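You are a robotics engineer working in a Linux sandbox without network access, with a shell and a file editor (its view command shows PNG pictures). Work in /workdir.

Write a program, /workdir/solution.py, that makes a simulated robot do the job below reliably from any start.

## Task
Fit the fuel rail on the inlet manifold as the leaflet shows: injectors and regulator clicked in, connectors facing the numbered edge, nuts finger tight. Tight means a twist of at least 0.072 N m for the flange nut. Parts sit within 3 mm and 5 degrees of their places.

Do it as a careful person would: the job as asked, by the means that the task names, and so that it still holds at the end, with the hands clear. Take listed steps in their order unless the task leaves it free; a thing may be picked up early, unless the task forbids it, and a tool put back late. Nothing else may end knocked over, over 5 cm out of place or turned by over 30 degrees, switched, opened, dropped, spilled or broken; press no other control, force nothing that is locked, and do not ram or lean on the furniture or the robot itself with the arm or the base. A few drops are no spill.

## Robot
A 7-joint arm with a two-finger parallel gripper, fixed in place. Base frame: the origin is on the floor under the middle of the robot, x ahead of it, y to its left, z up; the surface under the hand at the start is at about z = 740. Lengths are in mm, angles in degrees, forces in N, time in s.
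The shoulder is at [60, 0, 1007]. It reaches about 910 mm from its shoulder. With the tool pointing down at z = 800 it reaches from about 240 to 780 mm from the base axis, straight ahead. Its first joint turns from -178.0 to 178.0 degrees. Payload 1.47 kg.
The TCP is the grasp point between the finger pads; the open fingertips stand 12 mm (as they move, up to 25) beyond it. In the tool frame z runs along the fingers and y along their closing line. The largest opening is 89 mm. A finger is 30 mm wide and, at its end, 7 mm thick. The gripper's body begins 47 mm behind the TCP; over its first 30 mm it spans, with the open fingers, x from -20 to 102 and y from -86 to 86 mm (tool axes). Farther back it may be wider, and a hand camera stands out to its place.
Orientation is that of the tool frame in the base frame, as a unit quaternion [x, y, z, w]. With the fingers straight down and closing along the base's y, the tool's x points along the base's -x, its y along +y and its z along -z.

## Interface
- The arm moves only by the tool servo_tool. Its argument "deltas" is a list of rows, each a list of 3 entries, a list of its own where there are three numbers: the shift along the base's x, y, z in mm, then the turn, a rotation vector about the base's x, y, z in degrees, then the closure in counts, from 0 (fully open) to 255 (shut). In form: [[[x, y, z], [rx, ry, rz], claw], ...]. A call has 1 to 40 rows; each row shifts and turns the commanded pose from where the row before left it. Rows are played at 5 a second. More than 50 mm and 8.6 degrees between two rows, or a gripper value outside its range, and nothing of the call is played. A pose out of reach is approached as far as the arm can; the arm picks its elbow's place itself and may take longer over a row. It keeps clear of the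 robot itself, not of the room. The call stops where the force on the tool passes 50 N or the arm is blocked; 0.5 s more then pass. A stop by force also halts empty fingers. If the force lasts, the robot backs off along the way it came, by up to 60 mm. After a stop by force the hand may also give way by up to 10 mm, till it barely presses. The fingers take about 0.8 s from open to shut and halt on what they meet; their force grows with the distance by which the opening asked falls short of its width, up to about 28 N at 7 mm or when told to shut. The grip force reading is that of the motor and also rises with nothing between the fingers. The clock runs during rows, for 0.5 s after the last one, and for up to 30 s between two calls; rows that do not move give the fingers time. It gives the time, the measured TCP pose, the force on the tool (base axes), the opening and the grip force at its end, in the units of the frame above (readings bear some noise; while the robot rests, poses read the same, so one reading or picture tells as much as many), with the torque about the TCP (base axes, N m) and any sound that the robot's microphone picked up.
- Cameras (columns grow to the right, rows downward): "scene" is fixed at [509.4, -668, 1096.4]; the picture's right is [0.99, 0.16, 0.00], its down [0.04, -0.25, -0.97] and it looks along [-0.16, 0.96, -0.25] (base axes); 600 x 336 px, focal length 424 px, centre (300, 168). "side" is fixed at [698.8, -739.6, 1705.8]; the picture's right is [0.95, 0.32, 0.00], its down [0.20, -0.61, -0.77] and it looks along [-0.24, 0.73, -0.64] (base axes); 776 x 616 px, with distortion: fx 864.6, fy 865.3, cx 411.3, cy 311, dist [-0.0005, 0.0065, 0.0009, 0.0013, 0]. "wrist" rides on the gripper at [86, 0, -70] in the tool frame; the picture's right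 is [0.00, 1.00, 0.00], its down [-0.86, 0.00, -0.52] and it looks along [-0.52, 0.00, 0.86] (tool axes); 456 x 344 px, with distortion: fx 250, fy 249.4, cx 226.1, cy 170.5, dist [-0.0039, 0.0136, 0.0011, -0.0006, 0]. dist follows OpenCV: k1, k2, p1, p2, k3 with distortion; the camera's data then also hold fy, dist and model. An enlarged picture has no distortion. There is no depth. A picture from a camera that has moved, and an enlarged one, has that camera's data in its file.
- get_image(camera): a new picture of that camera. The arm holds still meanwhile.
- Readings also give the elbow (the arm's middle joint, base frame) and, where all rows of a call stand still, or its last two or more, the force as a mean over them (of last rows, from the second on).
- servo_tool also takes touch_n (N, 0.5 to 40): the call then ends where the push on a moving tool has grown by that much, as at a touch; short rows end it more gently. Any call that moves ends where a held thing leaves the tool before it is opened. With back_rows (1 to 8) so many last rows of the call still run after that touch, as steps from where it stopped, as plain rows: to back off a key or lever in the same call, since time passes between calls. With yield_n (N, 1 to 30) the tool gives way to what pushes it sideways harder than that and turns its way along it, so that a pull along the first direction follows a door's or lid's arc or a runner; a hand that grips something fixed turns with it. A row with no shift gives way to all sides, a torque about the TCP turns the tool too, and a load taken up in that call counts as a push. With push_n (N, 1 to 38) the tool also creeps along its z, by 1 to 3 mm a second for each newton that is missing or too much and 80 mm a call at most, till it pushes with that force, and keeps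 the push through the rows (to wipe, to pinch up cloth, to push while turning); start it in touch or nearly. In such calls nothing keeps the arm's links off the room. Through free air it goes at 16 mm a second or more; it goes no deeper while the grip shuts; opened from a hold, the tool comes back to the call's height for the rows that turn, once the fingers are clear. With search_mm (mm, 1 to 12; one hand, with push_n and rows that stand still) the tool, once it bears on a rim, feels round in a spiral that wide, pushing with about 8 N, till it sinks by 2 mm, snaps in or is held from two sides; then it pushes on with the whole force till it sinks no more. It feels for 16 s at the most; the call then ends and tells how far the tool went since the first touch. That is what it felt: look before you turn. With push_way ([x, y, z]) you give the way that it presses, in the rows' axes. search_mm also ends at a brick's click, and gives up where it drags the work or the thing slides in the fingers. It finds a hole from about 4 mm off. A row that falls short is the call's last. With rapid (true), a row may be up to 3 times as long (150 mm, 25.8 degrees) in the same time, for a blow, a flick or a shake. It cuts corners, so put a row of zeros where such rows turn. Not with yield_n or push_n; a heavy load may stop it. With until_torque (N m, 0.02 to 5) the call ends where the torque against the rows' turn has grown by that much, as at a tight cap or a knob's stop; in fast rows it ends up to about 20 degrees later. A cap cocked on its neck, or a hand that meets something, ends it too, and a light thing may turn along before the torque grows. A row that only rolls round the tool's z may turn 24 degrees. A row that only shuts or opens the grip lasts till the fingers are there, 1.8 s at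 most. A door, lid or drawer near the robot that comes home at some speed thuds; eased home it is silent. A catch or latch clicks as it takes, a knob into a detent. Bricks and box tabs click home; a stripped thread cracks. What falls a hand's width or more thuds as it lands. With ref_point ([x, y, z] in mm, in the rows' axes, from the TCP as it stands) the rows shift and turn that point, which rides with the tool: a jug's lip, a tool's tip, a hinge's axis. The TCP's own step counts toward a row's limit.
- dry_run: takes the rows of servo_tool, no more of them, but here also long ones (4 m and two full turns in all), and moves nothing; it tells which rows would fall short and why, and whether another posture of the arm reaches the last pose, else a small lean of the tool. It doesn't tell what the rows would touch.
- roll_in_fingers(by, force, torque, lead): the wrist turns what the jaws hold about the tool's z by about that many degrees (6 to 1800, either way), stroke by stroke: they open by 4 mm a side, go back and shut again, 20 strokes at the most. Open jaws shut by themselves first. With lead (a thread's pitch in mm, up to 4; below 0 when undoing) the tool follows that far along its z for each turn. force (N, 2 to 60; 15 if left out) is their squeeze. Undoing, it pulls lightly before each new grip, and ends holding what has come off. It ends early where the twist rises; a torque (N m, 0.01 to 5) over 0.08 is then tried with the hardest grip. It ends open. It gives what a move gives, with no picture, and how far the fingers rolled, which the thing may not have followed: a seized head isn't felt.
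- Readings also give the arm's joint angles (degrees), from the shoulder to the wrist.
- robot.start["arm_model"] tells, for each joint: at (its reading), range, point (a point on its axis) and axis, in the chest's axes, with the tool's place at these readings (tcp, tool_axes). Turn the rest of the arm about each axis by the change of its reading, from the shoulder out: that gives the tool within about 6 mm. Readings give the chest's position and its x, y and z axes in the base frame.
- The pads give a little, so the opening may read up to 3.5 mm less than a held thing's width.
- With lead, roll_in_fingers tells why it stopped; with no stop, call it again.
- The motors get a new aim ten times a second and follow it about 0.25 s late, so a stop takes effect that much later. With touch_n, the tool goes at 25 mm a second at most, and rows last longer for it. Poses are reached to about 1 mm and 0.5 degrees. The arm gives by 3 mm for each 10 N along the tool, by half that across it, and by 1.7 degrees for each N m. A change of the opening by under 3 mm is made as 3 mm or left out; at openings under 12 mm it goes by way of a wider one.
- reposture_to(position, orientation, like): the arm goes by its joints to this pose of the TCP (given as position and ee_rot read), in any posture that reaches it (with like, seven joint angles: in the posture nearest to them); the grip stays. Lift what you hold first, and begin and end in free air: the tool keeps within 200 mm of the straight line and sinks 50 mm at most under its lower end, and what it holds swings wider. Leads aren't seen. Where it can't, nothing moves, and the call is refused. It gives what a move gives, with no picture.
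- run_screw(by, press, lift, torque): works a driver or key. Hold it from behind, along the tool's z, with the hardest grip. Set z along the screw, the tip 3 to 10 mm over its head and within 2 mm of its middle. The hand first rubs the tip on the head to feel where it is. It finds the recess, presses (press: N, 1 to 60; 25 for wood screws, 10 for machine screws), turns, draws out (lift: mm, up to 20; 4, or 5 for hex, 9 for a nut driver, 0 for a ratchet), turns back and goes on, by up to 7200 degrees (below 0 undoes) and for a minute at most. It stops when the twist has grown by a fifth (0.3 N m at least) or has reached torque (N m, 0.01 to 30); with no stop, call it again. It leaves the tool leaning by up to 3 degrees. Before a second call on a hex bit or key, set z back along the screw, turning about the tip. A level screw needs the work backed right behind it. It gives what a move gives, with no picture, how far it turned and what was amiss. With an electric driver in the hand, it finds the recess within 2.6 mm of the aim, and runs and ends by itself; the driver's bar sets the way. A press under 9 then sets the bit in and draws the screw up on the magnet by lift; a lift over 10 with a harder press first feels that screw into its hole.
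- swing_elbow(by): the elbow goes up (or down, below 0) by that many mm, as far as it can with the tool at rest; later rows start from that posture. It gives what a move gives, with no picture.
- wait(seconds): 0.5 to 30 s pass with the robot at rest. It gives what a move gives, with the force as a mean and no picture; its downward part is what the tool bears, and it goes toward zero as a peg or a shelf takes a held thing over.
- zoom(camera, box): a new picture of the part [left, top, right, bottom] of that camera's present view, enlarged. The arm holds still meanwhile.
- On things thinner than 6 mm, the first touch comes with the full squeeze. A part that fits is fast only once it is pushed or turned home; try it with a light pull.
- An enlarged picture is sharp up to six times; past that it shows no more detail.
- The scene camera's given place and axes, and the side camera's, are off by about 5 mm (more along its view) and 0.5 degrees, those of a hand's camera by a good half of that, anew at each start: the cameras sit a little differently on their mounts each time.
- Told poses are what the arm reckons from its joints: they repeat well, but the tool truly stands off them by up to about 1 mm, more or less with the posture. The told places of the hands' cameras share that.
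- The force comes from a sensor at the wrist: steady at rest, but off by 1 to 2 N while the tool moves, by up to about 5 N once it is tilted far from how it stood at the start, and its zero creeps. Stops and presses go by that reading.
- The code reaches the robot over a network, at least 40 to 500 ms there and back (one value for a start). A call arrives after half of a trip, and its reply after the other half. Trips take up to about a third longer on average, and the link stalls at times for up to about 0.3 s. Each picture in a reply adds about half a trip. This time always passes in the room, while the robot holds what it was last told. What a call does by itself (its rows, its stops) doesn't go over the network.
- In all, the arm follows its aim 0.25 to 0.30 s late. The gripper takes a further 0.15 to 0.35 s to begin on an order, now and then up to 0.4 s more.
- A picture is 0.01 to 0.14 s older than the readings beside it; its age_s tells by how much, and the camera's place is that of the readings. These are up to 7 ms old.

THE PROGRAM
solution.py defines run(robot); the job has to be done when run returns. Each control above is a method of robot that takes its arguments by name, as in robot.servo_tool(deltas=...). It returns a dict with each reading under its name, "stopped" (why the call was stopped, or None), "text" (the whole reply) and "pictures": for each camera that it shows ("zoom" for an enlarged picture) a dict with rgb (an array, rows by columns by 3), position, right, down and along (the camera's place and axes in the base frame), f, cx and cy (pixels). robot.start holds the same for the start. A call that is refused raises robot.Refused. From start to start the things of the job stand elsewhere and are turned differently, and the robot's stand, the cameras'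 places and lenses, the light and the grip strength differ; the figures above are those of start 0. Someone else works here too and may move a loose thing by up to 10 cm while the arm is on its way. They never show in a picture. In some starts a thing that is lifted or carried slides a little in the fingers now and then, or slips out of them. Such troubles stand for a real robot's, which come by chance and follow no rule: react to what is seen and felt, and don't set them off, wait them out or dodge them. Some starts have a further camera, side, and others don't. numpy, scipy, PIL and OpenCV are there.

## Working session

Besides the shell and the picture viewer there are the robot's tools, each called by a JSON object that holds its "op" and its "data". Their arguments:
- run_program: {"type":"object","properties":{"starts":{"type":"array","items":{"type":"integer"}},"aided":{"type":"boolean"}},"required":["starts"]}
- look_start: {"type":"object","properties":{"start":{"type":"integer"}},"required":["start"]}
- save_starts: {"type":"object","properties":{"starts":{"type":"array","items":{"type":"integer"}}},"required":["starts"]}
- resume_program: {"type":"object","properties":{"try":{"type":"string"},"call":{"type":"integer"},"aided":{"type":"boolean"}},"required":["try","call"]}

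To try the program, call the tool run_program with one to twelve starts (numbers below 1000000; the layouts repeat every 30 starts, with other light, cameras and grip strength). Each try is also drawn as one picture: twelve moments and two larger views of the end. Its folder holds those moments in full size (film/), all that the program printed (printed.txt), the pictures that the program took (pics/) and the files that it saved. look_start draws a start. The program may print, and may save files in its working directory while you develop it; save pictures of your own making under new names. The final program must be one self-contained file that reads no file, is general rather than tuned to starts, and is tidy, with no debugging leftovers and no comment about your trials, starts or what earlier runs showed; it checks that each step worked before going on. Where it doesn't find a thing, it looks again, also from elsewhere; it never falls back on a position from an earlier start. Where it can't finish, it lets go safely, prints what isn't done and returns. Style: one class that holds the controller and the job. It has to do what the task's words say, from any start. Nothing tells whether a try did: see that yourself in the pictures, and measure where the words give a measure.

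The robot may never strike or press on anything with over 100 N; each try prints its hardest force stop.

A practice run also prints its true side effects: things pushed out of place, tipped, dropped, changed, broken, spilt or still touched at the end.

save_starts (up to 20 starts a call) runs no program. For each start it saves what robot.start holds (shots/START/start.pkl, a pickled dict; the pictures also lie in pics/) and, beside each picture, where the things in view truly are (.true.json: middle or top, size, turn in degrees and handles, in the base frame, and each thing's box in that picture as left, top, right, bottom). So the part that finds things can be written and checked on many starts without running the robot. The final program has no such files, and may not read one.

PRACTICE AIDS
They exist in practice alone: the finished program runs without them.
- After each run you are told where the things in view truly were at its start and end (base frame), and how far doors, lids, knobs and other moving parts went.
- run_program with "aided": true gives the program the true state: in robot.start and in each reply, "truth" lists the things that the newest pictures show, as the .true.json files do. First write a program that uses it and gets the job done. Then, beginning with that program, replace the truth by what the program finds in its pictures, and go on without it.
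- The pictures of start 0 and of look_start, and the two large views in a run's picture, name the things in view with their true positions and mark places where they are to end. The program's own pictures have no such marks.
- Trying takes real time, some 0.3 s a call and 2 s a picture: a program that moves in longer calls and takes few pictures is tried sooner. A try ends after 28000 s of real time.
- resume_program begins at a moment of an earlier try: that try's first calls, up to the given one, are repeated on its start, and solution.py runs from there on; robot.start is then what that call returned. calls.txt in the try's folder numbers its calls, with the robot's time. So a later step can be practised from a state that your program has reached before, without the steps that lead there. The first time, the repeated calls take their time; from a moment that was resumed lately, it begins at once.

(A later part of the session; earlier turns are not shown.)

```bash
cd /workdir && sed -n 1380,1780p job.py
```

```text
            self.move_by(-45 * self.tool[:3, 2])
        else:
            self.set_gap(held.opening)
        self.rise(45)
        return item

    def put_down(self, place):
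        goal = self.tool_for(place)
        self.travel(shift(z=45) @ goal)
        spare = min(headroom(goal, self.gap), headroom(goal, self.held.opening))
        self.follow([shift(z=-np.clip(spare, 2, 15)) @ goal], step=2.5, touch_n=3)
        return self.release()

    def insert(self, place, depth):
        """Lowers the held part by depth into or onto its place, and feels round where it meets the rim."""
        goal = self.tool_for(place)
        self.travel(shift(z=depth + 14) @ goal)
        self.clicked = False
        if not self.follow([shift(z=-6) @ goal], step=2.5, touch_n=3):
            raise RuntimeError(f'the {self.held.kind} passed by its place')
        caught = max(3, depth - 8)
        for feel in ({'yield_n': 1.5}, {'search_mm': 5}, {'yield_n': 1.5}, None):
            off = (self.tool - goal)[:3, 3]
            if off[2] > depth + 3 or norm(off[:2]) > 4:
                break
            if off[2] < (3 if feel else caught):
                return
            if off[2] < caught and 'search_mm' in feel:
                self.play(jiggle() + STILL * 4, push_n=9, push_way=[0, 0, -1])
            elif feel:
                self.play(STILL * 14, push_n=6, push_way=[0, 0, -1], **feel)
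        raise RuntimeError(f'the {self.held.kind} did not go into its place')

    def draw_out(self, part):
        """Drags a part that is too hemmed in for a grip toward more room, with the shut fingertips on its top."""
        others, tip = self.others(part), shift(z=fingertip(0))
        top = shift(*middle(part)[:2], apply(part.pose, CORNERS[part.kind])[:, 2].max())
        yaw, lean, across = np.array(list(product(range(0, 360, 15), range(-8, 9, 2), range(-18, 19, 2)))).T
        starts = top @ downward(heading(self.manifold.pose[:3, 0]) + yaw, lean) @ shift(across) @ inv(tip)
        costs = self.rate(starts, 0, others, abs(lean) / 2 + abs(across) / 4 + 20 * ramp(abs(across), 13, 20), 40, 'straight')
        start = starts[costs.argmin()]
        ends = shift(*(apply(start @ tip, (0, 0, 0)) + 20 * AROUND).T) @ downward(heading(start[:3, 0])) @ inv(tip)
        gains = self.clearance(ends, 0, others) - self.rate(ends, 0, others)
        if not np.isfinite(costs.min() - gains.max()):
            return
        self.spread(0)
        self.travel(shift(z=42) @ start)
        self.follow([shift(z=-4) @ start], step=1.5, touch_n=2)
        self.play(STILL * 10, push_n=4, push_way=[0, 0, -1], yield_n=1.5)
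        if abs(self.tool[2, 3] - start[2, 3]) > 4:
            raise RuntimeError(f'the fingertips did not come onto the {part.kind}')
        end = ends[gains.argmax()]
        drag = (end - start)[:3, 3] * [1, 1, 0]
        self.play([(drag / 20, spin(start, end) / 20)] * 20 + STILL, push_n=4, push_way=[0, 0, -1])
        self.rise(42)
        part.pose, part.doubt = shift(*0.8 * drag) @ part.pose, 1

    def choose(self, kind, places):
        """Finds a part, measures it closely and plans how to bring it to one of the places."""
        for _ in range(8):
            plans = filter(None, [self.plan(part, places) for part in self.all_of(kind)])
            plan = min(plans, key=lambda p: p.cost + 2 * p.part.doubt, default=None)
            unsure = [item for item in self.things if item.doubt and (item.kind == kind or {item.kind, kind} == set(TINY))]
            if plan is None and not unsure:
                break
            part = plan.part if plan else min(unsure, key=lambda item: item.doubt)
            self.mirages.append(middle(part))
            if self.examine(part, plan.grip.tool if plan and not plan.aside and self.tries % 3 < 2 else None):
                self.mirages.pop()
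                part.doubt = 0
                plan = self.plan(part, places) if part.kind == kind else None
                if plan:
                    return plan
                if part.kind == kind != 'rail':
                    self.draw_out(part)
            else:
                self.things = self.others(part)
                if part.doubt < 10:
                    raise RuntimeError(f'the {part.kind} is not where it was seen')
        raise RuntimeError(f'no {kind} can be taken')

    def pick_up(self, plan):
        """Picks up a part, and lays it aside if that is the plan."""
        out = self.take(plan.part, plan.grip)
        self.move_by(out)
        if plan.aside:
            self.put_down(plan.place).moves = plan.part.moves + 1

    def fetch(self, kind, places):
        """Picks up a part in a grip that serves for one of the places, and returns that place."""
        for _ in range(4):
            plan = self.choose(kind, places)
            self.pick_up(plan)
            if not plan.aside:
                return plan.place
        raise RuntimeError(f'the {kind} does not come to lie where it can be taken')

    def clear_block(self, block):
        """Lays aside the injectors that lie on the block."""
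        for part in self.all_of('injector'):
            if self.room(middle(part)[None], 0, [block])[0] < 25 and self.examine(part):
                plan = apply(part.pose, CORNERS[part.kind])[:, 2].min() > TABLE + 10 and self.plan_aside(part)
                if plan:
                    self.pick_up(plan)

    def clear_front(self):
        """Lays aside the nuts and the regulator where the fitted rail would be in the hand's way."""
        for part in self.all_of('nut') + self.all_of('spacer') + self.all_of('regulator'):
            near = self.room(middle(part)[None], RADIUS[part.kind], [self.manifold])[0] < 28
            if near and part.doubt < 20 and self.examine(part):
                self.things.append(thing('rail', self.on_manifold(RAIL_SEAT), fixed=True))
                easy = any(grip.cost < 28 for grip in self.grips(part, UP, 61))
                self.things.pop()
                plan = not easy and self.plan_aside(part)
                if plan:
                    self.pick_up(plan)

    def block_places(self, block, seat):
        """The poses of an injector in the block's free holes from which it can be taken from above, and one that stands there."""
        view, = self.look(middle(block) + 11 * UP, RADIUS[block.kind] * 0.8, skip=block)
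        guesses = apply(block.pose, HOLES)
        holes = [ring(view, guess, BORE, 12) for guess in guesses]
        free = np.array([hole is not None for hole in holes])
        if free.sum() < 2:
            raise RuntimeError('the holes of the injector block are not in sight')
        mouths = np.array([hole for hole in holes if hole is not None])
        self.things = [item for item in self.things if not (item.fixed and item.kind == 'injector' and item.pose[2, 3] < TABLE + 20)]
        tips = guesses[~free] + (mouths - guesses[free]).mean(0) - DEPTHS['injector'] * UP
        parts = [self.standing('injector', shift(*tip)) for tip in tips]
        if self.tries:
            self.clear_block(block)
        places = np.concatenate([shift(*mouth - DEPTHS['injector'] * UP) @ turn(z=np.arange(0, 360, 15)) for mouth in mouths])
        farther = shift(*20 * unit((places[:, :3, 3] - self.shoulder) * [1, 1, 0]).T) @ places
        usable = np.zeros(len(places), bool)
        for hold in shift(z=50) @ downward(np.array([90, -90])):
            strain = self.solve(farther @ hold)[1] + self.solve(seat[None] @ hold)[1]
            usable |= np.isfinite(self.rate(places @ hold, 35, self.things, strain, len(places), 'straight'))
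        return places[usable], next(filter(None, parts), None)

    def stand_up(self, kind, seats):
        """Stands a part in its seat, however turned, or an injector in the block if that serves. Returns its pose."""
        places = seats[0] @ turn(z=np.arange(-120, 121, 15)) if kind == 'injector' else seats
        for block in self.all_of('injector block') if kind == 'injector' and self.tries % 6 != 5 else ():
            holes, part = self.block_places(block, seats[0])
            if part:
                return part.pose
            places = holes if len(holes) else places
        place = self.fetch(kind, places)
        self.insert(place, DEPTHS[kind])
        part = self.release(fixed=True)
        part.pose = shift(*place[:3, 3]) @ turn(z=heading(part.pose[:3, 0]))
        return part.pose

    def press(self, force):
        """Pushes straight down and eases off."""
        self.play(STILL * 20, push_n=force, push_way=[0, 0, -1], yield_n=4)
        self.lower(-12, 5)

    def click_in(self):
        """Presses the held part home and lets go. It is fast if it clicked or resists a light pull."""
        if not self.clicked:
            self.press(21)
        resists = self.lower(-4, 6)
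        if not resists:
            self.lower(10, 3)
        self.release(fixed=True)
        return self.clicked or resists

    def thumb_in(self, part):
        """Presses on a part's top with the shut fingers, harder than a grip can, and tells whether it clicked."""
        top = apply(part.pose, (0, 0, CORNERS[part.kind][:, 2].max()))
        poses = shift(*top + fingertip(0) * UP) @ downward(np.arange(0, 360, 15))
        self.spread(0)
        thumb = poses[self.rate(poses, 0, self.others(part)).argmin()]
        self.travel(shift(z=20) @ thumb)
        self.follow([shift(z=-12) @ thumb], step=2, touch_n=3)
        self.press(32)
        self.rise(30)
        return self.clicked

    # ------------------------------------------------------------ the job

    def on_manifold(self, point, yaws=0.0):
        return self.manifold.pose @ shift(*point) @ turn(z=yaws)

    def plug_in(self, kind, mouth, yaws):
        """Clicks an injector or the regulator into the hole with this mouth, turned to one of the yaws."""
        hole, fast, pressed = self.find_ring(mouth, BORE), False, False
        seats = shift(*(mouth if hole is None else hole) - DEPTHS[kind] * UP) @ turn(z=yaws)
        pose = seats[0]
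        if hole is not None or not self.standing(kind, pose):
            self.replace(kind, apply(pose, MIDDLE[kind]), None)
            pose = self.stand_up(kind, seats)
        for _ in range(6):
            part = self.standing(kind, pose, self.tool if fast else None)
            if part is None:
                raise RuntimeError(f'the {kind} does not stand where it was put')
            seated = norm((part.pose - seats[0])[:3, 3]) < 10
            error = wrap(yaws[0] - heading(part.pose[:3, 0])) if len(yaws) == 1 else 0.0
            if pressed and abs(error) < 3.2:
                if fast:
                    return
                fast = pressed = self.thumb_in(part)
                continue
            plan = self.plan_here(part, seats)
            self.take(part, plan.grip)
            if seated and not pressed and abs(error) < 10:
                self.clicked = False
                pose = shift(*part.pose[:3, 3]) @ turn(z=heading(part.pose[:3, 0]) + error)
                self.follow([self.tool_for(pose)], until_torque=0.4)
            else:
                self.rise(35)
                self.insert(plan.place, DEPTHS[kind])
                pose = plan.place
            fast, pressed = self.click_in(), True
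        raise RuntimeError(f'the {kind} is not clicked in straight')

    def fit_injector(self, boss):
        self.plug_in('injector', apply(self.manifold.pose, boss), [heading(self.manifold.pose[:3, 0])])

    def stud_top(self, stud):
        top = self.find_ring(apply(self.manifold.pose, stud), 3, -1, 3)
        if top is None:
            raise RuntimeError('a stud is not in sight')
        return top

    def replace(self, kind, point, item):
        """Puts the item, if there is one, in the list instead of the things of its kind at this point."""
        self.things = [other for other in self.things if other.kind != kind or norm(middle(other) - point) > 25]
        self.things += [item] if item else []
        return item

    def spacer_on(self, stud):
        """The spacer on a stud, known by the mouth of its bore, or None."""
        mouth = apply(self.manifold.pose, (*stud[:2], SPACER_TOP))
        self.spread(FULL_GAP)
        found = any(ring(view, mouth, TINY['spacer'][1], 2) is not None for view in self.look(mouth, 25, sides=(-15, 15)))
        return self.replace('spacer', mouth, thing('spacer', shift(*mouth - 20 * UP), fixed=True) if found else None)

    def fit_spacer(self, stud):
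        if not self.spacer_on(stud):
            length = stud[2] - POST_TOP
            self.insert(self.fetch('spacer', shift(*self.stud_top(stud) - length * UP) @ ANY_YAW), length)
            self.release(fixed=True)
            if not self.spacer_on(stud):
                raise RuntimeError('the spacer is not on its stud')

    def rail_on(self, seat):
        """The rail on the manifold, measured closely at its tabs, or None."""
        self.spread(FULL_GAP)
        rail, views = thing('rail', shift(z=8) @ seat, fixed=True), []
        self.replace('rail', middle(rail), rail)
        for tab in TABS:
            views += self.look(apply(seat, tab * [1, 0.5, 1]), 50, sides=(-15, 15), skip=rail)
        fit(rail, views, (10, 10, 20, 20, 10, 10), reach=10)
        self.things = self.others(rail)
        return self.replace('rail', middle(rail), rail if rail.score > 0.45 else None)

    def fit_rail(self):
        seat = self.on_manifold(RAIL_SEAT)
        rail = self.rail_on(seat) if self.tries else None
        for _ in range(3):
            if rail:
                off = apply(rail.pose, TABS) - apply(seat, TABS)
                if abs(off[:, :2]).max() < 2.5 and off[:, 2].max() < 2.5:
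                    return
                self.take(rail, self.plan_here(rail, seat[None]).grip)
                self.rise(35)
            else:
                if self.tries < 4:
                    self.clear_front()
                self.fetch('rail', seat[None])
            self.insert(seat, STUDS[0][2] - SPACER_TOP)
            self.press(15)
            self.release(fixed=True)
            rail = self.rail_on(seat)
            if rail is None:
                break
        raise RuntimeError('the rail does not sit on the spacers')

    def nut_on(self, stud):
        """The nut on a stud, measured closely, or None if the red tab shows round the stud."""
        point = apply(self.manifold.pose, (*stud[:2], TAB_TOP + PILOT / 2))
        self.spread(FULL_GAP)
        views = self.look(point + 5 * UP, 25, sides=(-15, 15))
        bare = np.mean([sample(view.maps['red'], view, point + 7.2 * AROUND) for view in views])
        nut = fit(thing('nut', shift(*point), fixed=True), views, (2, 2, 8, 0.01, 0.01, 0.01), 4, colours=['grey'])
        return self.replace('nut', point, nut if bare < 0.4 else None)

    def wind_back(self):
        """Turns the open fingers back by whole flats of a nut, so that a half turn keeps clear of the wrist's limit."""
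        flats = round((self.reply['joint angles'][6] + 90) / 60)
        self.play([(0 * UP, 7.5 * np.sign(flats) * UP)] * 8 * abs(flats) + STILL, touch_n=GUARD)

    def run_down(self, nut, travel):
        """Rolls a nut down its thread by about this travel at most, and tells whether it came finger tight."""
        grip = self.plan_here(nut, nut.pose[None]).grip
        self.reach(nut, grip)
        for _ in range(int(2 * travel / PITCH) + 1):
            self.wind_back()
            stopped = self.note(self.robot.roll_in_fingers(by=180, force=15, torque=TWIST, lead=PITCH))
            if stopped:
                break
        self.set_gap(0)
        tight = self.play([(0 * UP, -1.5 * UP)] * 14 + STILL, until_torque=TWIST)
        tight = 'torque' in str(tight) and self.gap > 11
        self.set_gap(grip.gap)
        self.rise(40)
        return tight

    def fit_nut(self, stud):
        nut = self.nut_on(stud)
        if not nut:
            self.insert(self.fetch('nut', shift(*self.stud_top(stud) - PILOT * UP) @ ANY_YAW), PILOT)
            self.release(fixed=True)
            nut = self.nut_on(stud)
        tight = False
        for _ in range(4):
            if not nut:
                break
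            height = (inv(self.manifold.pose) @ nut.pose)[2, 3] - TAB_TOP
            if tight and height < 3:
                return
            tight = self.run_down(nut, np.clip(height + 1.5, 1.5, 9.5))
            nut = self.nut_on(stud)
        raise RuntimeError('the nut is not tight on its stud')

    def fit_regulator(self):
        rail, = self.all_of('rail', fixed=True)
        self.plug_in('regulator', apply(rail.pose, SOCKET), np.arange(0, 360, 15))

    def let_go(self):
        """Lays what the hand holds on the bare table, and brings the hand clear."""
        if self.held:
            self.held.firm = False
        self.play(STILL * 4)
        if self.pressing():
            self.play(STILL * 10, yield_n=5)
        if self.held and self.gap > 3:
            self.rise(30)
            attitude = self.held.home
            if self.held.kind in DEPTHS and attitude[2, 2] > 0.9:
                attitude = turn(*50 * (attitude @ inv(self.held.grip))[:3, 1]) @ attitude
            part = thing(self.held.kind, self.tool @ self.held.grip)
            self.put_down(self.lowest_place(part, attitude, self.held.grip, self.held.opening)[0])
        else:
            self.held = None
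            if self.claw == 255:
                self.set_gap(self.gap + 10)
            self.rise(40 if self.tool[2, 3] < 1000 else 0)
        self.spread(FULL_GAP)

    def take_stock(self):
        """Frees the hand and finds where everything is."""
        if self.bench is None:
            self.find_manifold()
            self.calibrate()
        else:
            self.let_go()
        self.survey()

    def attempt(self, step, *arguments):
        """Runs a step, and takes stock anew whenever it goes wrong. Tells whether it worked in the end."""
        for self.tries in range(12):
            try:
                if self.tries or self.bench is None:
                    self.take_stock()
                step(*arguments)
                self.slipped_at = None
                return True
            except self.troubles as trouble:
                print(f'Trying again: {trouble}.')
        return False

    def withdraw(self):
        """Leaves the hand empty and high over the table."""
        for _ in range(3):
            try:
                self.let_go()
                self.travel(self.lookout(self.bearing(self.tool[:3, 3])))
                return
            except self.troubles as trouble:
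                print(f'The hand is not clear yet: {trouble}.')

    def run(self):
        steps = [(f'injector {number}', self.fit_injector, boss) for number, boss in enumerate(BOSSES, 1)]
        steps += [(f'spacer {number}', self.fit_spacer, stud) for number, stud in enumerate(STUDS, 1)]
        steps += [('rail', self.fit_rail)]
        steps += [(f'nut {number}', self.fit_nut, stud) for number, stud in enumerate(STUDS, 1)]
        steps += [('regulator', self.fit_regulator)]
        while steps and self.attempt(*steps[0][1:]):
            steps.pop(0)
        self.withdraw()
        print('Not fitted: ' + ', '.join(name for name, *_ in steps) + '.' if steps else 'All parts are fitted.')


def run(robot):
    FuelRailJob(robot).run()
```

```bash
cd /workdir && cat dev_res.py harness.py lg.sh cm.py t_draw.py; cp dev_res.py solution.py
```

```text
import sys; sys.path.insert(0,'/workdir')
from harness import *
import glob
def run(robot):
    src,n,first=open('/workdir/res.txt').read().split()
    J=make(robot,f'{src}/state_{n}.pkl')
    def go():
        steps = [(f'injector {number}', J.fit_injector, boss) for number, boss in enumerate(BOSSES, 1)]
        steps += [(f'spacer {number}', J.fit_spacer, stud) for number, stud in enumerate(STUDS, 1)]
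        steps += [('rail', J.fit_rail)]
        steps += [(f'nut {number}', J.fit_nut, stud) for number, stud in enumerate(STUDS, 1)]
        steps += [('regulator', J.fit_regulator)]
        steps=steps[int(first):]
        while steps and J.attempt(*steps[0][1:]): steps.pop(0)
        J.withdraw();print('left',len(steps))
    guard(J,go)
import sys,time,pickle,traceback,os
sys.path.insert(0,'/workdir')
import numpy as np, cv2, job
from job import *
from t_see import draw,terr,NAMES
def r1(x): return np.round(np.asarray(x,float),1).tolist()
def desc(t):
    return f"{t.kind}@{r1(middle(t))} ax{np.round(t.pose[:3,2],2).tolist()} yaw{heading(t.pose[:3,0]):.1f} m{getattr(t,'match',0):.2f} s{t.score:.2f}"
class Spy:
    def __init__(s,r): s.r=r; s.n=0; s.start=r.start; s.Refused=r.Refused; s.truth=None
    def __getattr__(s,k):
        f=getattr(s.r,k)
        def g(**kw):
            s.n+=1; o=f(**kw)
            if o.get('truth'): s.truth=o['truth']
            return o
        return g
class Dbg(FuelRailJob):
    def log(s,*a):
        with open('log.txt','a') as f: print(f"[{s.robot.n} {s.reply['time']:.0f}s]",*a,file=f)
    def setup(s): s.views=[]; s.calls=[]; s.depth=0; s.t0=time.time()
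    def develop(s,p,tool,gap):
        v=super().develop(p,tool,gap); s.views.append(dict(pic={k:p[k] for k in ('rgb','right','down','along','position','f','cx','cy')},tool=tool,gap=gap,n=s.robot.n,truth=s.robot.truth,things=pickle.dumps(s.things),held=pickle.dumps(s.held))); return v
    def note(s,r):
        s.reply=r; o=r['stopped']
        if (o and 'changed by as much' not in o and 'it sank' not in o) or r.get('heard'): s.log('   !',(o or '')[:60],r.get('heard'),[k[:30] for k in r if 'reach' in k],r['position'],'F',r['contact_force'],'gap',r['finger_gap'])
        s.calls.append((s.robot.n,{k:v for k,v in r.items() if k not in ('pictures','truth')}))
        return super().note(r)
    def travel(s,g,**k):
        try: super().travel(g,**k)
        finally:
            q=s.solve(s.tool[None])[0][0]; d=np.array(s.reply['joint angles'])-q
            if abs(d).max()>60: s.log('   posture',r1(s.reply['joint angles']),r1(q))
    def alltruth(s): return [t for d in s.views[-8:] if d['truth'] for t in (d['truth']['things'] if isinstance(d['truth'],dict) else d['truth'])]
    def state(s): return {k:getattr(s,k) for k in ('things','mount','table','bench','manifold','held','claw','mirages','misses','tries','slipped_at','clicked','arm','chest','shoulder','lens')}
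    def snap(s): pickle.dump(s.state(),open(f'state_{s.robot.n}.pkl','wb'))
    def dump(s):
        pickle.dump(dict(views=s.views,calls=s.calls,**s.state()),open('views.pkl','wb')); print('real',round(time.time()-s.t0),'calls',s.robot.n,'pics',len(s.views),'cpu',round(time.process_time()))
def wrap_(name,after=None,snap=False):
    if not hasattr(FuelRailJob,name): return
    def f(s,*a,**k):
        if snap: s.snap(); s.log('>>',name,*[r1(x) if isinstance(x,np.ndarray) and x.ndim==1 else x for x in a if isinstance(x,str) or (isinstance(x,np.ndarray) and x.ndim==1)])
        o=getattr(FuelRailJob,name)(s,*a,**k)
        if after: s.log(name,after(s,o,*a))
        return o
    setattr(Dbg,name,f)
wrap_('find_manifold',lambda s,o:desc(s.manifold))
wrap_('calibrate',lambda s,o:(r1(s.mount[:3,3]),np.round(spin(np.eye(4),s.mount),2).tolist(),r1(s.manifold.pose[:3,3]),r1(heading(s.manifold.pose[:3,0]))))
wrap_('survey',lambda s,o,*a:' '.join(f'{t.kind[:3]}{terr(t,s.alltruth()):.0f}'+(f'({t.doubt:.0f})' if t.doubt>1 else '') for t in s.things if not t.fixed))
def tv(s,kind,c):
    T=s.robot.truth
    if not T: return ''
    T=[t for t in (T['things'] if isinstance(T,dict) else T) if t['name']==NAMES.get(kind,kind)]
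    if not T: return 'no truth'
    t=min(T,key=lambda t:norm(c-t['centre']));return f"T{r1(t['centre']-c)} y{t['yaw']:.0f} t{t['tilt']}"
def cen(kind,P): return apply(P,(CORNERS[kind].min(0)+CORNERS[kind].max(0))/2)
wrap_('examine',lambda s,o,p,*a:f'{o} {desc(p)} {tv(s,p.kind,cen(p.kind,p.pose))}')
wrap_('standing',lambda s,o,k,P,*a:f'{o and desc(o)} {tv(s,k,cen(k,o.pose if o else P))}')
def _ih(s,o):
    P=s.tool@s.held.grip;return f'{tv(s,s.held.kind,cen(s.held.kind,P))} vs y{heading(P[:3,0]):.0f} t{np.degrees(np.arccos(min(1,P[2,2]))):.0f} #{len(s.views)-1}'
wrap_('spacer_on',lambda s,o,*a:bool(o))
wrap_('find_ring',lambda s,o,p,*a:o if o is None else r1(o-p))
wrap_('take',lambda s,o,p,g:f'{p.kind} gap {s.gap} w {g.width} cost {g.cost:.1f} z {np.round(g.tool[:3,2],2).tolist()} err {r1((s.tool-g.tool)[:3,3])}')
#wrap_('insert',lambda s,o,p,d:r1((s.tool@s.held.grip-p)[:3,3]))
wrap_('put_down',lambda s,o,p:r1((o.pose-p)[:3,3]))
wrap_('draw_out',lambda s,o,p:(r1(middle(p)),r1(s.reply['joint angles'])))
wrap_('click_in',lambda s,o:o)
wrap_('run_down',lambda s,o,*a:o)
wrap_('rail_on',lambda s,o,seat:o and np.round(apply(o.pose,TABS)-apply(seat,TABS),1).tolist())
wrap_('nut_on',lambda s,o,st:o and r1((inv(s.manifold.pose)@o.pose)[:3,3]-[*st[:2],TAB_TOP]))
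wrap_('choose',lambda s,o,*a:f'cost {o.cost:.1f} aside {o.aside}')
for n in ('fit_injector','fit_spacer','fit_rail','fit_nut','fit_regulator'): wrap_(n,None,True)
def make(robot,state=None):
    sp=Spy(robot)
    job.print=lambda *a:(J.log(*a),str(a[0]).startswith(' ') or print(sp.n,str(a[0]).replace('Trying again: ','').replace('the ','')[:44],end='; '))
    if state is None:
        J=Dbg.__new__(Dbg); J.setup(); J.__init__(sp); J.troubles=(RuntimeError,robot.Refused)
    else:
        J=Dbg.__new__(Dbg); J.setup(); J.robot=sp; J.__dict__.update(pickle.load(open('/workdir/runs/'+state,'rb'))); [J.__dict__.setdefault(k,v) for k,v in dict(troubles=(RuntimeError,robot.Refused),misses=[],tries=0,clicked=False,slipped_at=None).items()]
        for t in J.things: t.__dict__.setdefault('doubt',0.);t.__dict__.setdefault('moves',0);t.__dict__.setdefault('askew',False)
        J.mirages=[m for m in J.mirages if not isinstance(m,tuple)]
        sp.n=int(state.split('_')[-1][:-4]); J.note(sp.wait(seconds=.5))
    return J
def guard(J,f):
    try: f()
    except Exception: J.log(traceback.format_exc());print(traceback.format_exc()[-150:])
    finally: J.dump()
#!/bin/bash
# lg.sh RUN from to [width]
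awk -v a=$2 -v b=$3 '/^\[/{n=substr($1,2)+0} n>=a&&n<=b' runs/$1/log.txt | grep -v "^  \|^Traceback\|^$" | sed 's/ [0-9]*s\]/]/; s/\.0\b//g; s/, /,/g; s/ m0.00 s1.00//; s/stopped in row//' | cut -c1-${4:-170}
import pickle,sys,glob,os
from job import *
d=pickle.load(open(glob.glob(f'runs/{sys.argv[1]}*/views.pkl')[0],'rb'));M=d['manifold'].pose
R=[tuple(map(int,a.split('-'))) for a in sys.argv[2:]]
for n,c in d['calls']:
    if any(a<=n<=b for a,b in R):
        T=shift(*c['position']);T[:3,:3]=Rotation.from_quat(c['ee_rot']).as_matrix();L=inv(M)@T
        print(n,c['time'],'tip',np.round(apply(L,(0,0,fingertip(c['finger_gap']))),1),'yaw',round(heading(L[:3,0])),'z',np.round(np.degrees(L[:2,2]),1),'F',np.round(np.array(c['contact_force'])@M[:3,:3],1),'gap',c['finger_gap'],'J347',[round(c['joint angles'][i]) for i in (2,3,6)],c.get('fingers rolled',''),c.get('strokes',''),(c['stopped'] or '')[:32],c.get('heard') or '')
import pickle,sys,time
from job import *
class Stop(Exception): pass
class T(FuelRailJob):
    def spread(s,g):
        import sys; L=sys._getframe(1).f_locals; M=s.manifold.pose; i=L['costs'].argmin()
        e=L['ends'][L['gains'].argmax()]
        print('yaw',L['yaw'][i],'lean',L['lean'][i],'across',L['across'][i],'cost',round(L['costs'][i],1),'room',s.clearance(L['start'][None],0,L['others']).round(1),'tip',apply(inv(M)@L['start']@L['tip'],(0,0,0)).round(1),'->',apply(inv(M)@e@L['tip'],(0,0,0)).round(1),'J4',s.solve(np.array([L['start'],e]))[0][:,3].round(),end=' ');raise Stop
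J=T.__new__(T); J.__dict__.update(pickle.load(open('runs/053_start169/state_483.pkl','rb')))
M=J.manifold.pose;part,=J.all_of('nut')
for x,y in [(91,145.2),(91,142),(91,138),(105,134),(91,150),(91,155),(96,160),(96,165),(48,145),(0,140),(-100,140),(150,135),(200,110)]:
    part.pose=M@shift(x,y,0);t=time.time()
    p=J.plan(part,shift(*apply(M,STUDS[1])-PILOT*UP)@ANY_YAW)
    print((x,y),'plan',p and (round(p.cost),p.aside,round(p.grip.cost)),end=' ')
    if not p:
        try: J.draw_out(part)
        except Stop: pass
    print(round(time.time()-t,1))
```

{"op": "resume_program", "data": {"try": "runs/047_start169", "call": 378, "aided": true}}

```text
start 169: the program ran to its end; ended at 4245 s after 1146 calls; force stops 0; side effects: none; picture: runs/054_start169/film.png
truly, at the start (base frame, mm): fuel rail middle [396.0, 230.0, 762.0], turned 145.0 degrees; rail spacer middle [625.0, 23.0, 750.0], turned 154.0 degrees; rail spacer middle [628.0, 148.0, 750.0], turned -146.0 degrees; fuel injector middle [77.0, 523.0, 750.0], turned -90.0 degrees; fuel injector middle [91.0, 665.0, 750.0], turned 118.0 degrees; fuel injector middle [109.0, 430.0, 750.0], turned -65.0 degrees; fuel injector middle [228.0, 503.0, 750.0], turned 65.0 degrees; pressure regulator middle [739.0, 311.0, 761.0], turned -44.0 degrees; flange nut middle [658.0, 214.0, 745.0], turned -103.0 degrees; flange nut middle [606.0, 406.0, 745.0], turned -69.0 degrees
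truly, at the end (base frame, mm): fuel rail middle [440.0, 390.0, 850.0], turned -45.0 degrees; rail spacer middle [529.0, 323.0, 843.0], turned -174.0 degrees; rail spacer middle [393.0, 459.0, 843.0], turned -113.0 degrees; fuel injector middle [468.0, 329.0, 806.0], turned -45.0 degrees; fuel injector middle [400.0, 397.0, 806.0], turned -45.0 degrees; fuel injector middle [332.0, 465.0, 806.0], turned -44.0 degrees; fuel injector middle [535.0, 261.0, 806.0], turned -46.0 degrees; pressure regulator middle [558.0, 250.0, 892.0], turned 131.0 degrees; flange nut middle [394.0, 459.0, 864.0], turned -93.0 degrees; flange nut middle [530.0, 323.0, 864.0], turned -167.0 degrees
526 fingers missed nut.; 650 no nut can be taken.; 769 no nut can be taken.; 889 no nut can be taken.; 1009 no nut can be taken.; 1132 no nut can be taken.; 1229 fingers met something beside part.; 1269 fingers met something beside part.; 1308 no clear way for hand.; 1359 nut is not where it was seen.; left 0
real 1924 calls 1524 pics 253 cpu 294
```

```bash
cd /workdir; ./lg.sh 054_start169 0 1400 200
```

```text
[379] >> fit_rail
[384] examine True nut@[606.2,405.1,745] ax[0,0,1] yaw0 T[-0.2,0.9,0] y-69 t0
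[389] examine True rail@[405.4,241.7,761.5] ax[0,0,1] yaw145.4 m0.76 s0.83 T[-0.3,1.5,0.5] y145 t0
[389] choose cost 6.1 aside False
[394] take rail gap 22.8 w 22 cost 5.1 z [-0,-0,-1] err [0.3,-0.6,0.3]
[412] rail_on [[0.2,0.1,-1.8],[-0.2,-0.2,-1.7]]
[412] >> fit_nut [-96.5,32.2,133.5]
[417] nut_on None
[419] find_ring [0.7,-0.7,0]
[424] examine True nut@[658.1,213.3,745] ax[0,0,1] yaw0 T[-0.1,0.7,0] y-103 t0
[424] choose cost 8.4 aside False
[429] take nut gap 14.8 w 13.8 cost 6.7 z [0,0,-1] err [0.2,0,0.2]
[441] nut_on [0.6,0.2,8.2]
[469]    ! the twist at the wrist rose to the torque asked for None [] [394.4,458.9,884.4] F [0.1,0.2,0.2] gap 21.2
[471]    !  3: the torque grew by the amount asked; the c None [] [394.5,458.8,884.4] F [0.4,0.1,0.3] gap 14
[473] run_down True
[478] nut_on [0.7,-0.1,0.6]
[478] >> fit_nut [96.5,32.2,133.5]
[483] nut_on None
[485] find_ring [-0.3,0.1,0]
[490] examine True nut@[605.8,405.2,745] ax[0,0,1] yaw0 T[0.2,0.8,0] y-69 t0
[496] draw_out ([604.8,420.3,745],[45.7,63.4,-17.5,47.3,16.4,71.5,167.5])
[503] examine True nut@[603.2,413.1,746.6] ax[0.31,0.95,0] yaw72 T[0.8,-0.1,-0.6] y57 t90
[511] draw_out ([602.3,428.1,746.6],[50.3,64.1,-27.1,47.4,25.1,73.2,164.6])
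[517] examine True nut@[602,415.1,745] ax[0,-0,-1] yaw0 T[2,-1.1,2] y52 t93
[517] choose cost 95.7 aside True
[526] Trying again: the fingers missed the nut.
[547] survey inj1 reg1 reg2 nut3 spa129(27) spa269(31) spa129(31)
[547] >> fit_nut [96.5,32.2,133.5]
[552] nut_on None
[554] find_ring [0.2,0,0]
[559] examine True nut@[601.3,415,745] ax[0,-0,-1] yaw0 T[0.7,1,0] y75 t180
[565] draw_out ([615.8,409.9,745],[42.3,63.5,-14.1,45.7,13,72.4,167])
[572] examine True nut@[613.4,416.3,746.6] ax[-0.99,-0.1,0] yaw-174 T[0.6,0.7,0.4] y97 t90
[580] draw_out ([605.4,430.1,746.6],[45.1,60.8,-14,49.9,13.2,70.4,168.7])
[588] examine True nut@[613,424.1,746.6] ax[-0.98,-0.21,0] yaw-168 T[0,0.9,-0.6] y74 t90
[595] draw_out ([601.7,435.4,746.6],[46.7,62.4,-16.5,47.3,15.2,71.9,154.1])
[600] examine True nut@[600.1,437.4,746.6] ax[-0.98,-0.21,0] yaw-168 T[0.9,0.6,-0.6] y74 t90
[606] draw_out ([588.8,448.8,746.6],[48.4,61,-16.2,49.9,14.9,70.6,155.3])
[611] examine True nut@[587.6,450.8,746.6] ax[-0.98,-0.21,0] yaw-168 T[0.4,0.2,-0.6] y74 t90
[617] draw_out ([598.9,439.4,746.6],[46.2,62.1,-16.1,47.7,14.9,71.7,153.9])
[622] examine True nut@[601.7,438.6,746.6] ax[-0.98,-0.21,0] yaw-168 T[0.3,0.4,-0.6] y74 t90
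[628] draw_out ([590.4,450,746.6],[48.3,60.8,-16,50,14.5,70.5,155.8])
[633] examine True nut@[590,451.6,746.6] ax[-0.98,-0.21,0] yaw-168 T[1,0.4,-0.6] y74 t90
[639] draw_out ([601.3,440.2,746.6],[45.9,62.6,-15.8,46.8,14.7,72.2,153.8])
[644] examine True nut@[604.1,439,746.6] ax[-0.98,-0.21,0] yaw-168 T[-0.1,1,-0.6] y74 t90
[650] draw_out ([592.8,450.4,746.6],[48.1,60.6,-15.8,50.4,14.6,70.1,155.6])
[650] Trying again: no nut can be taken.
[672] survey inj0 reg1 reg1 nut1(9) spa128(23) spa268(31) spa129(33) spa550(34)
[672] >> fit_nut [96.5,32.2,133.5]
[677] nut_on None
[679] find_ring [-0.2,0.1,0]
[684] examine True nut@[592.9,451.6,746.6] ax[-0.98,-0.21,0] yaw-168 T[0.1,0.4,-0.6] y74 t90
[691] draw_out ([604.3,440.3,746.6],[48.9,63.8,-23.7,46.3,22,73.2,151.3])
[696] examine True nut@[606.3,439.1,746.6] ax[-0.98,-0.21,0] yaw-168 T[0.7,0.9,-0.6] y74 t90
[703] draw_out ([594.9,450.4,746.6],[45.6,60.8,-10.8,49.4,10,70.2,157])
[708] examine True nut@[593.7,452.8,746.6] ax[-0.98,-0.21,0] yaw-168 T[0.3,1.2,-0.6] y74 t90
[714] draw_out ([605.1,441.5,746.6],[44.5,61.7,-12.6,47.9,11.5,71.1,154.8])
[719] examine True nut@[607.1,440.7,746.6] ax[-0.98,-0.21,0] yaw-168 T[0.9,1.3,-0.6] y74 t90
[725] draw_out ([595.7,452,746.6],[46.3,61.3,-12.9,48.6,12.1,71,156.2])
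[730] examine True nut@[593.7,453.6,746.6] ax[-0.98,-0.21,0] yaw-168 T[0.3,0.4,-0.6] y74 t90
[736] draw_out ([605.1,442.3,746.6],[45,62,-14,47.6,13.1,71.2,154.1])
[741] examine True nut@[607.9,441.9,746.6] ax[-0.98,-0.21,0] yaw-168 T[0.1,0.1,-0.6] y74 t90
[747] draw_out ([596.5,453.2,746.6],[47.5,60.6,-14.7,50.3,13.5,70.1,155.5])
[752] examine True nut@[594.5,454.8,746.6] ax[-0.98,-0.21,0] yaw-168 T[0.5,0.2,-0.6] y74 t90
[758] draw_out ([605.9,443.5,746.6],[45.4,62,-15,47.6,14.2,71.4,153.7])
[763] examine True nut@[608.3,442.3,746.6] ax[-0.98,-0.21,0] yaw-168 T[0.7,0.7,-0.6] y74 t90
[769] draw_out ([596.9,453.6,746.6],[47.2,62.1,-15.3,47.5,14.3,72,155.7])
[769] Trying again: no nut can be taken.
[791] survey inj0 reg1 reg1 nut1(10) spa294(26) spa128(27) spa267(29) spa128(34) spa488(35)
[791] >> fit_nut [96.5,32.2,133.5]
[797] nut_on None
[799] find_ring [-0.7,-0.1,0]
[806] examine True nut@[595.5,456.1,746.6] ax[-0.98,-0.21,0] yaw-168 T[0.5,0.9,-0.6] y74 t90
[812] draw_out ([606.9,444.8,746.6],[42.7,61.8,-9,47,8.6,71.6,155.6])
[817] examine True nut@[610.1,444,746.6] ax[-0.98,-0.21,0] yaw-168 T[0.9,1,-0.6] y74 t90
[823] draw_out ([598.7,455.3,746.6],[45.3,60.7,-10.2,49.5,9.2,69.9,157.1])
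[828] examine True nut@[596.7,456.9,746.6] ax[-0.98,-0.21,0] yaw-168 T[0.3,1.1,-0.6] y74 t90
[834] draw_out ([608.1,445.6,746.6],[44,62.6,-12.2,46.3,11.3,72.1,154.5])
[839] examine True nut@[610.1,444,746.6] ax[-0.98,-0.21,0] yaw-168 T[0.9,1,-0.6] y74 t90
[845] draw_out ([598.7,455.3,746.6],[46.2,61,-12.4,49.3,11.4,70.2,156.3])
[850] examine True nut@[597.5,457.3,746.6] ax[-0.98,-0.21,0] yaw-168 T[0.5,0.7,-0.6] y74 t90
[856] draw_out ([608.9,446,746.6],[44.4,62.7,-13.6,46.1,13.1,72.5,154])
[861] examine True nut@[611.3,445.6,746.6] ax[-0.98,-0.21,0] yaw-168 T[0.7,0.4,-0.6] y74 t90
[867] draw_out ([599.9,456.9,746.6],[46.2,62.4,-13.3,46.6,12.3,72.1,156.2])
[872] examine True nut@[598.7,458.5,746.6] ax[-0.98,-0.21,0] yaw-168 T[0.3,1.5,-0.6] y74 t90
[878] draw_out ([610.1,447.2,746.6],[45.1,62.2,-14.5,47.3,13.6,71.4,153.9])
[883] examine True nut@[612.5,447.6,746.6] ax[-0.98,-0.21,0] yaw-168 T[0.5,0.4,-0.6] y74 t90
[889] draw_out ([623.8,436.3,746.6],[42.9,63.9,-13.8,44,13.1,73,152.9])
[889] Trying again: no nut can be taken.
[910] survey inj0 reg1 reg1 spa129(28) nut157(30) spa275(30) spa268(30) spa68(32) spa266(32) nut1(34)
[910] >> fit_nut [96.5,32.2,133.5]
[915] nut_on None
[917] find_ring [-0.3,0.2,0]
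[922] examine True nut@[625.9,435.9,746.6] ax[-0.98,-0.21,0] yaw-168 T[0.1,0.1,-0.6] y74 t90
[929] draw_out ([633.9,422.1,746.6],[47.2,64.3,-27.2,46.1,25.5,73.6,147.1])
[934] examine True nut@[634.7,422.5,746.6] ax[-0.98,-0.21,0] yaw-168 T[1.3,0.5,-0.6] y74 t90
[941] draw_out ([646.1,411.2,746.6],[42.5,68.6,-23.5,36.9,22.4,77.2,148.3])
[946] examine True nut@[648.5,410.8,746.6] ax[-0.98,-0.21,0] yaw-168 T[0.5,1.2,-0.6] y74 t90
[953] draw_out ([637.1,422.1,746.6],[44.6,65.5,-21.3,42.4,20.1,74.4,149.9])
[958] examine True nut@[635.5,425.3,746.6] ax[-0.98,-0.21,0] yaw-168 T[0.5,0.7,-0.6] y74 t90
[965] draw_out ([643.9,412,746.6],[39.6,63.7,-11.9,44,11.2,73,150.7])
[970] examine True nut@[644.7,410.8,746.6] ax[-0.98,-0.21,0] yaw-168 T[0.3,1.2,-0.6] y75 t90
[976] draw_out ([633.4,422.1,746.6],[41.8,63.7,-12.4,44.2,11.5,73,153.2])
[981] examine True nut@[632.6,424.1,746.6] ax[-0.98,-0.21,0] yaw-168 T[1.4,0.9,-0.6] y75 t90
[987] draw_out ([643.9,412.8,746.6],[39.9,66.9,-14.1,38.2,13.5,76.1,151.3])
[992] examine True nut@[646.3,412,746.6] ax[-0.98,-0.21,0] yaw-168 T[0.7,1,-0.6] y75 t90
[998] draw_out ([635,423.3,746.6],[41.9,63.7,-13.3,44.3,12.7,72.9,152.6])
[1003] examine True nut@[633.4,424.9,746.6] ax[-0.98,-0.21,0] yaw-168 T[0.6,0.1,-0.6] y75 t90
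[1009] draw_out ([641.7,411.7,746.6],[41.3,63.6,-15.3,44.8,14.5,72.5,150.1])
[1009] Trying again: no nut can be taken.
[1032] survey inj1 reg1 reg1 nut0(8) spa129(29) spa274(29) spa129(30) spa71(36) spa59(37) spa127(37) spa268(37)
[1032] >> fit_nut [96.5,32.2,133.5]
[1038] nut_on None
[1040] find_ring [-0.5,-0.1,0]
[1047] examine True nut@[642.3,409.6,746.6] ax[-0.98,-0.21,0] yaw-168 T[0.7,0.4,-0.6] y75 t90
[1053] draw_out ([653.7,398.3,746.6],[37.2,67.8,-11.1,36.6,10.8,76.4,150.4])
[1058] examine True nut@[656.5,398.3,746.6] ax[-0.98,-0.21,0] yaw-168 T[0.5,0.7,-0.6] y75 t90
[1064] draw_out ([643.2,406.5,746.6],[32,64.2,7.7,42.8,-7.4,73.2,22.3])
[1070] examine True nut@[641.6,406.9,746.6] ax[-0.98,-0.21,0] yaw-168 T[0.4,1.1,-0.6] y74 t90
[1076] draw_out ([653,395.6,746.6],[37.9,68.1,-13.5,36,13,76.8,150])
[1081] examine True nut@[655,394.8,746.6] ax[-0.98,-0.21,0] yaw-168 T[0,1.2,-0.6] y75 t90
[1087] draw_out ([641.8,403,746.6],[33.4,65.4,3.9,40.2,-3.9,74.6,21.1])
[1093] examine True nut@[639,404.2,746.6] ax[-0.98,-0.21,0] yaw-168 T[1,0.8,-0.6] y74 t90
[1099] draw_out ([650.3,392.8,746.6],[39,67.5,-15.6,37.6,14.7,75.9,149.8])
[1104] examine True nut@[651.9,391.6,746.6] ax[-0.98,-0.21,0] yaw-168 T[1.1,1.4,-0.6] y74 t90
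[1110] draw_out ([640.9,403.5,746.6],[41.5,65.9,-17,40.7,16.4,75,150.2])
[1115] examine True nut@[638.1,403.9,746.6] ax[-0.98,-0.21,0] yaw-168 T[0.9,1.1,-0.6] y74 t90
[1121] draw_out ([626.8,415.3,746.6],[44,64.4,-17.9,43.8,16.9,73.6,151.2])
[1126] examine True nut@[627.2,416.5,746.6] ax[-0.98,-0.21,0] yaw-168 T[0.8,0.5,-0.6] y74 t90
[1132] draw_out ([638.5,405.1,746.6],[42,65.7,-18.8,41.5,17.7,74.5,149.5])
[1132] Trying again: no nut can be taken.
[1154] survey inj1 reg1 reg1 spa137(5) spa129(28) spa572(29) spa276(31) spa269(32) spa129(33) spa55(34) spa516(34) spa557(35)
[1154] >> fit_nut [96.5,32.2,133.5]
[1159] nut_on None
[1161] find_ring [-0.2,0.3,0]
[1166] examine True nut@[640.9,404.7,746.6] ax[-0.98,-0.21,0] yaw-168 T[0.1,0.3,-0.6] y74 t90
[1173] draw_out ([652.3,393.4,746.6],[33.8,66.6,-0.9,38,1,75.2,153.1])
[1178] examine True nut@[654.3,392.2,746.6] ax[-0.98,-0.21,0] yaw-168 T[0.7,0.8,-0.6] y74 t90
[1184] draw_out ([641,400.4,746.6],[29.1,65.7,14.4,40.7,-13.4,74.5,23.9])
[1190] examine True nut@[639,402.4,746.6] ax[-0.98,-0.21,0] yaw-168 T[-0,0.6,-0.6] y74 t90
[1196] draw_out ([627.7,413.7,746.6],[41.3,63.7,-11.1,44,10.2,73,153.3])
[1201] examine True nut@[626.1,415.3,746.6] ax[-0.98,-0.21,0] yaw-168 T[0.9,0.7,-0.6] y74 t90
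[1207] draw_out ([637.4,404,746.6],[39.6,65.7,-12.5,40.3,12,74.7,151.7])
[1212] examine True nut@[639.4,403.2,746.6] ax[-0.98,-0.21,0] yaw-168 T[0.6,0.8,-0.6] y74 t90
[1218] draw_out ([650.8,391.9,746.6],[38.2,68,-14.2,36.3,13.5,76.9,149.6])
[1223] examine True nut@[652.8,391.1,746.6] ax[-0.95,-0.31,0] yaw-162 T[0.2,0.9,-0.6] y74 t90
[1223] choose cost 72 aside True
[1229] Trying again: the fingers met something beside the part.
[1250] survey inj1 reg1 reg1 spa141(9) spa572(27) spa129(29) spa276(31) spa129(32) spa268(32) spa533(34) spa556(35) spa515(36) spa70(36)
[1250] >> fit_nut [96.5,32.2,133.5]
[1255] nut_on None
[1257] find_ring [-0.3,0.4,0]
[1262] examine True nut@[653.2,391.2,746.6] ax[-0.98,-0.21,0] yaw-168 T[-0.2,0.8,-0.6] y74 t90
[1262] choose cost 76.4 aside True
[1269] Trying again: the fingers met something beside the part.
[1289] survey inj0 reg1 reg1 spa140(7) spa127(25) spa271(32) spa269(34) spa129(34) spa551(35) spa581(37) spa70(41) spa128(42) spa75(42) spa88(43)
[1289] >> fit_nut [96.5,32.2,133.5]
[1294] nut_on None
[1296] find_ring [-0.1,-0,0]
[1301] examine True nut@[652.9,391.2,746.6] ax[-0.98,-0.21,0] yaw-168 T[0.1,0.8,-0.6] y74 t90
[1301] choose cost 77.3 aside True
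[1307] take nut gap 13.7 w 13.8 cost 75.7 z [-0,0,-1] err [1,0.1,4.1]
[1308] Trying again: no clear way for the hand.
[1314] put_down [0.3,-0.4,-1.4]
[1332] survey inj1 reg1 reg2 spa255(3) spa294(23) spa128(28) spa283(29) spa267(33) spa267(33) spa127(34) spa537(34) spa128(36) spa486(38) spa128(38) spa50(38)
[1332] >> fit_nut [96.5,32.2,133.5]
[1337] nut_on None
[1339] find_ring [-0.3,0.1,0]
[1344] examine True nut@[556.1,69.5,746.6] ax[-0.98,-0.21,0] yaw-168 T[0.9,0.5,-0.6] y71 t90
[1344] choose cost 63.6 aside True
[1349] take nut gap 14.8 w 13.8 cost 34.1 z [-0,0,-1] err [0.4,0.2,-0.6]
[1354] put_down [0,1,-2.7]
[1359] examine False nut@[554.9,72.1,811.7] ax[-0.13,0.22,0.97] yaw120.2 T[17.1,-28.1,-65.7] y-172 t90
[1359] Trying again: the nut is not where it was seen.
[1380] survey inj0 reg1 reg1 spa282 nut250(28) spa275(29) spa129(29) spa67(29) spa266(33) spa83(36) spa128(37) spa68(38) spa68(39) spa268(39) spa268(39) spa49(40)
[1380] >> fit_nut [96.5,32.2,133.5]
[1385] nut_on None
[1387] find_ring [-0,-0,0]
[1392] examine True nut@[571.9,43.2,746.6] ax[-0.5,0.87,0] yaw120 T[0.1,0.8,-0.6] y-172 t90
[1392] choose cost 50.6 aside True
[1398] take nut gap 15.2 w 13.8 cost 18.1 z [0.42,-0.73,-0.53] err [-0.2,0,0.5]
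```

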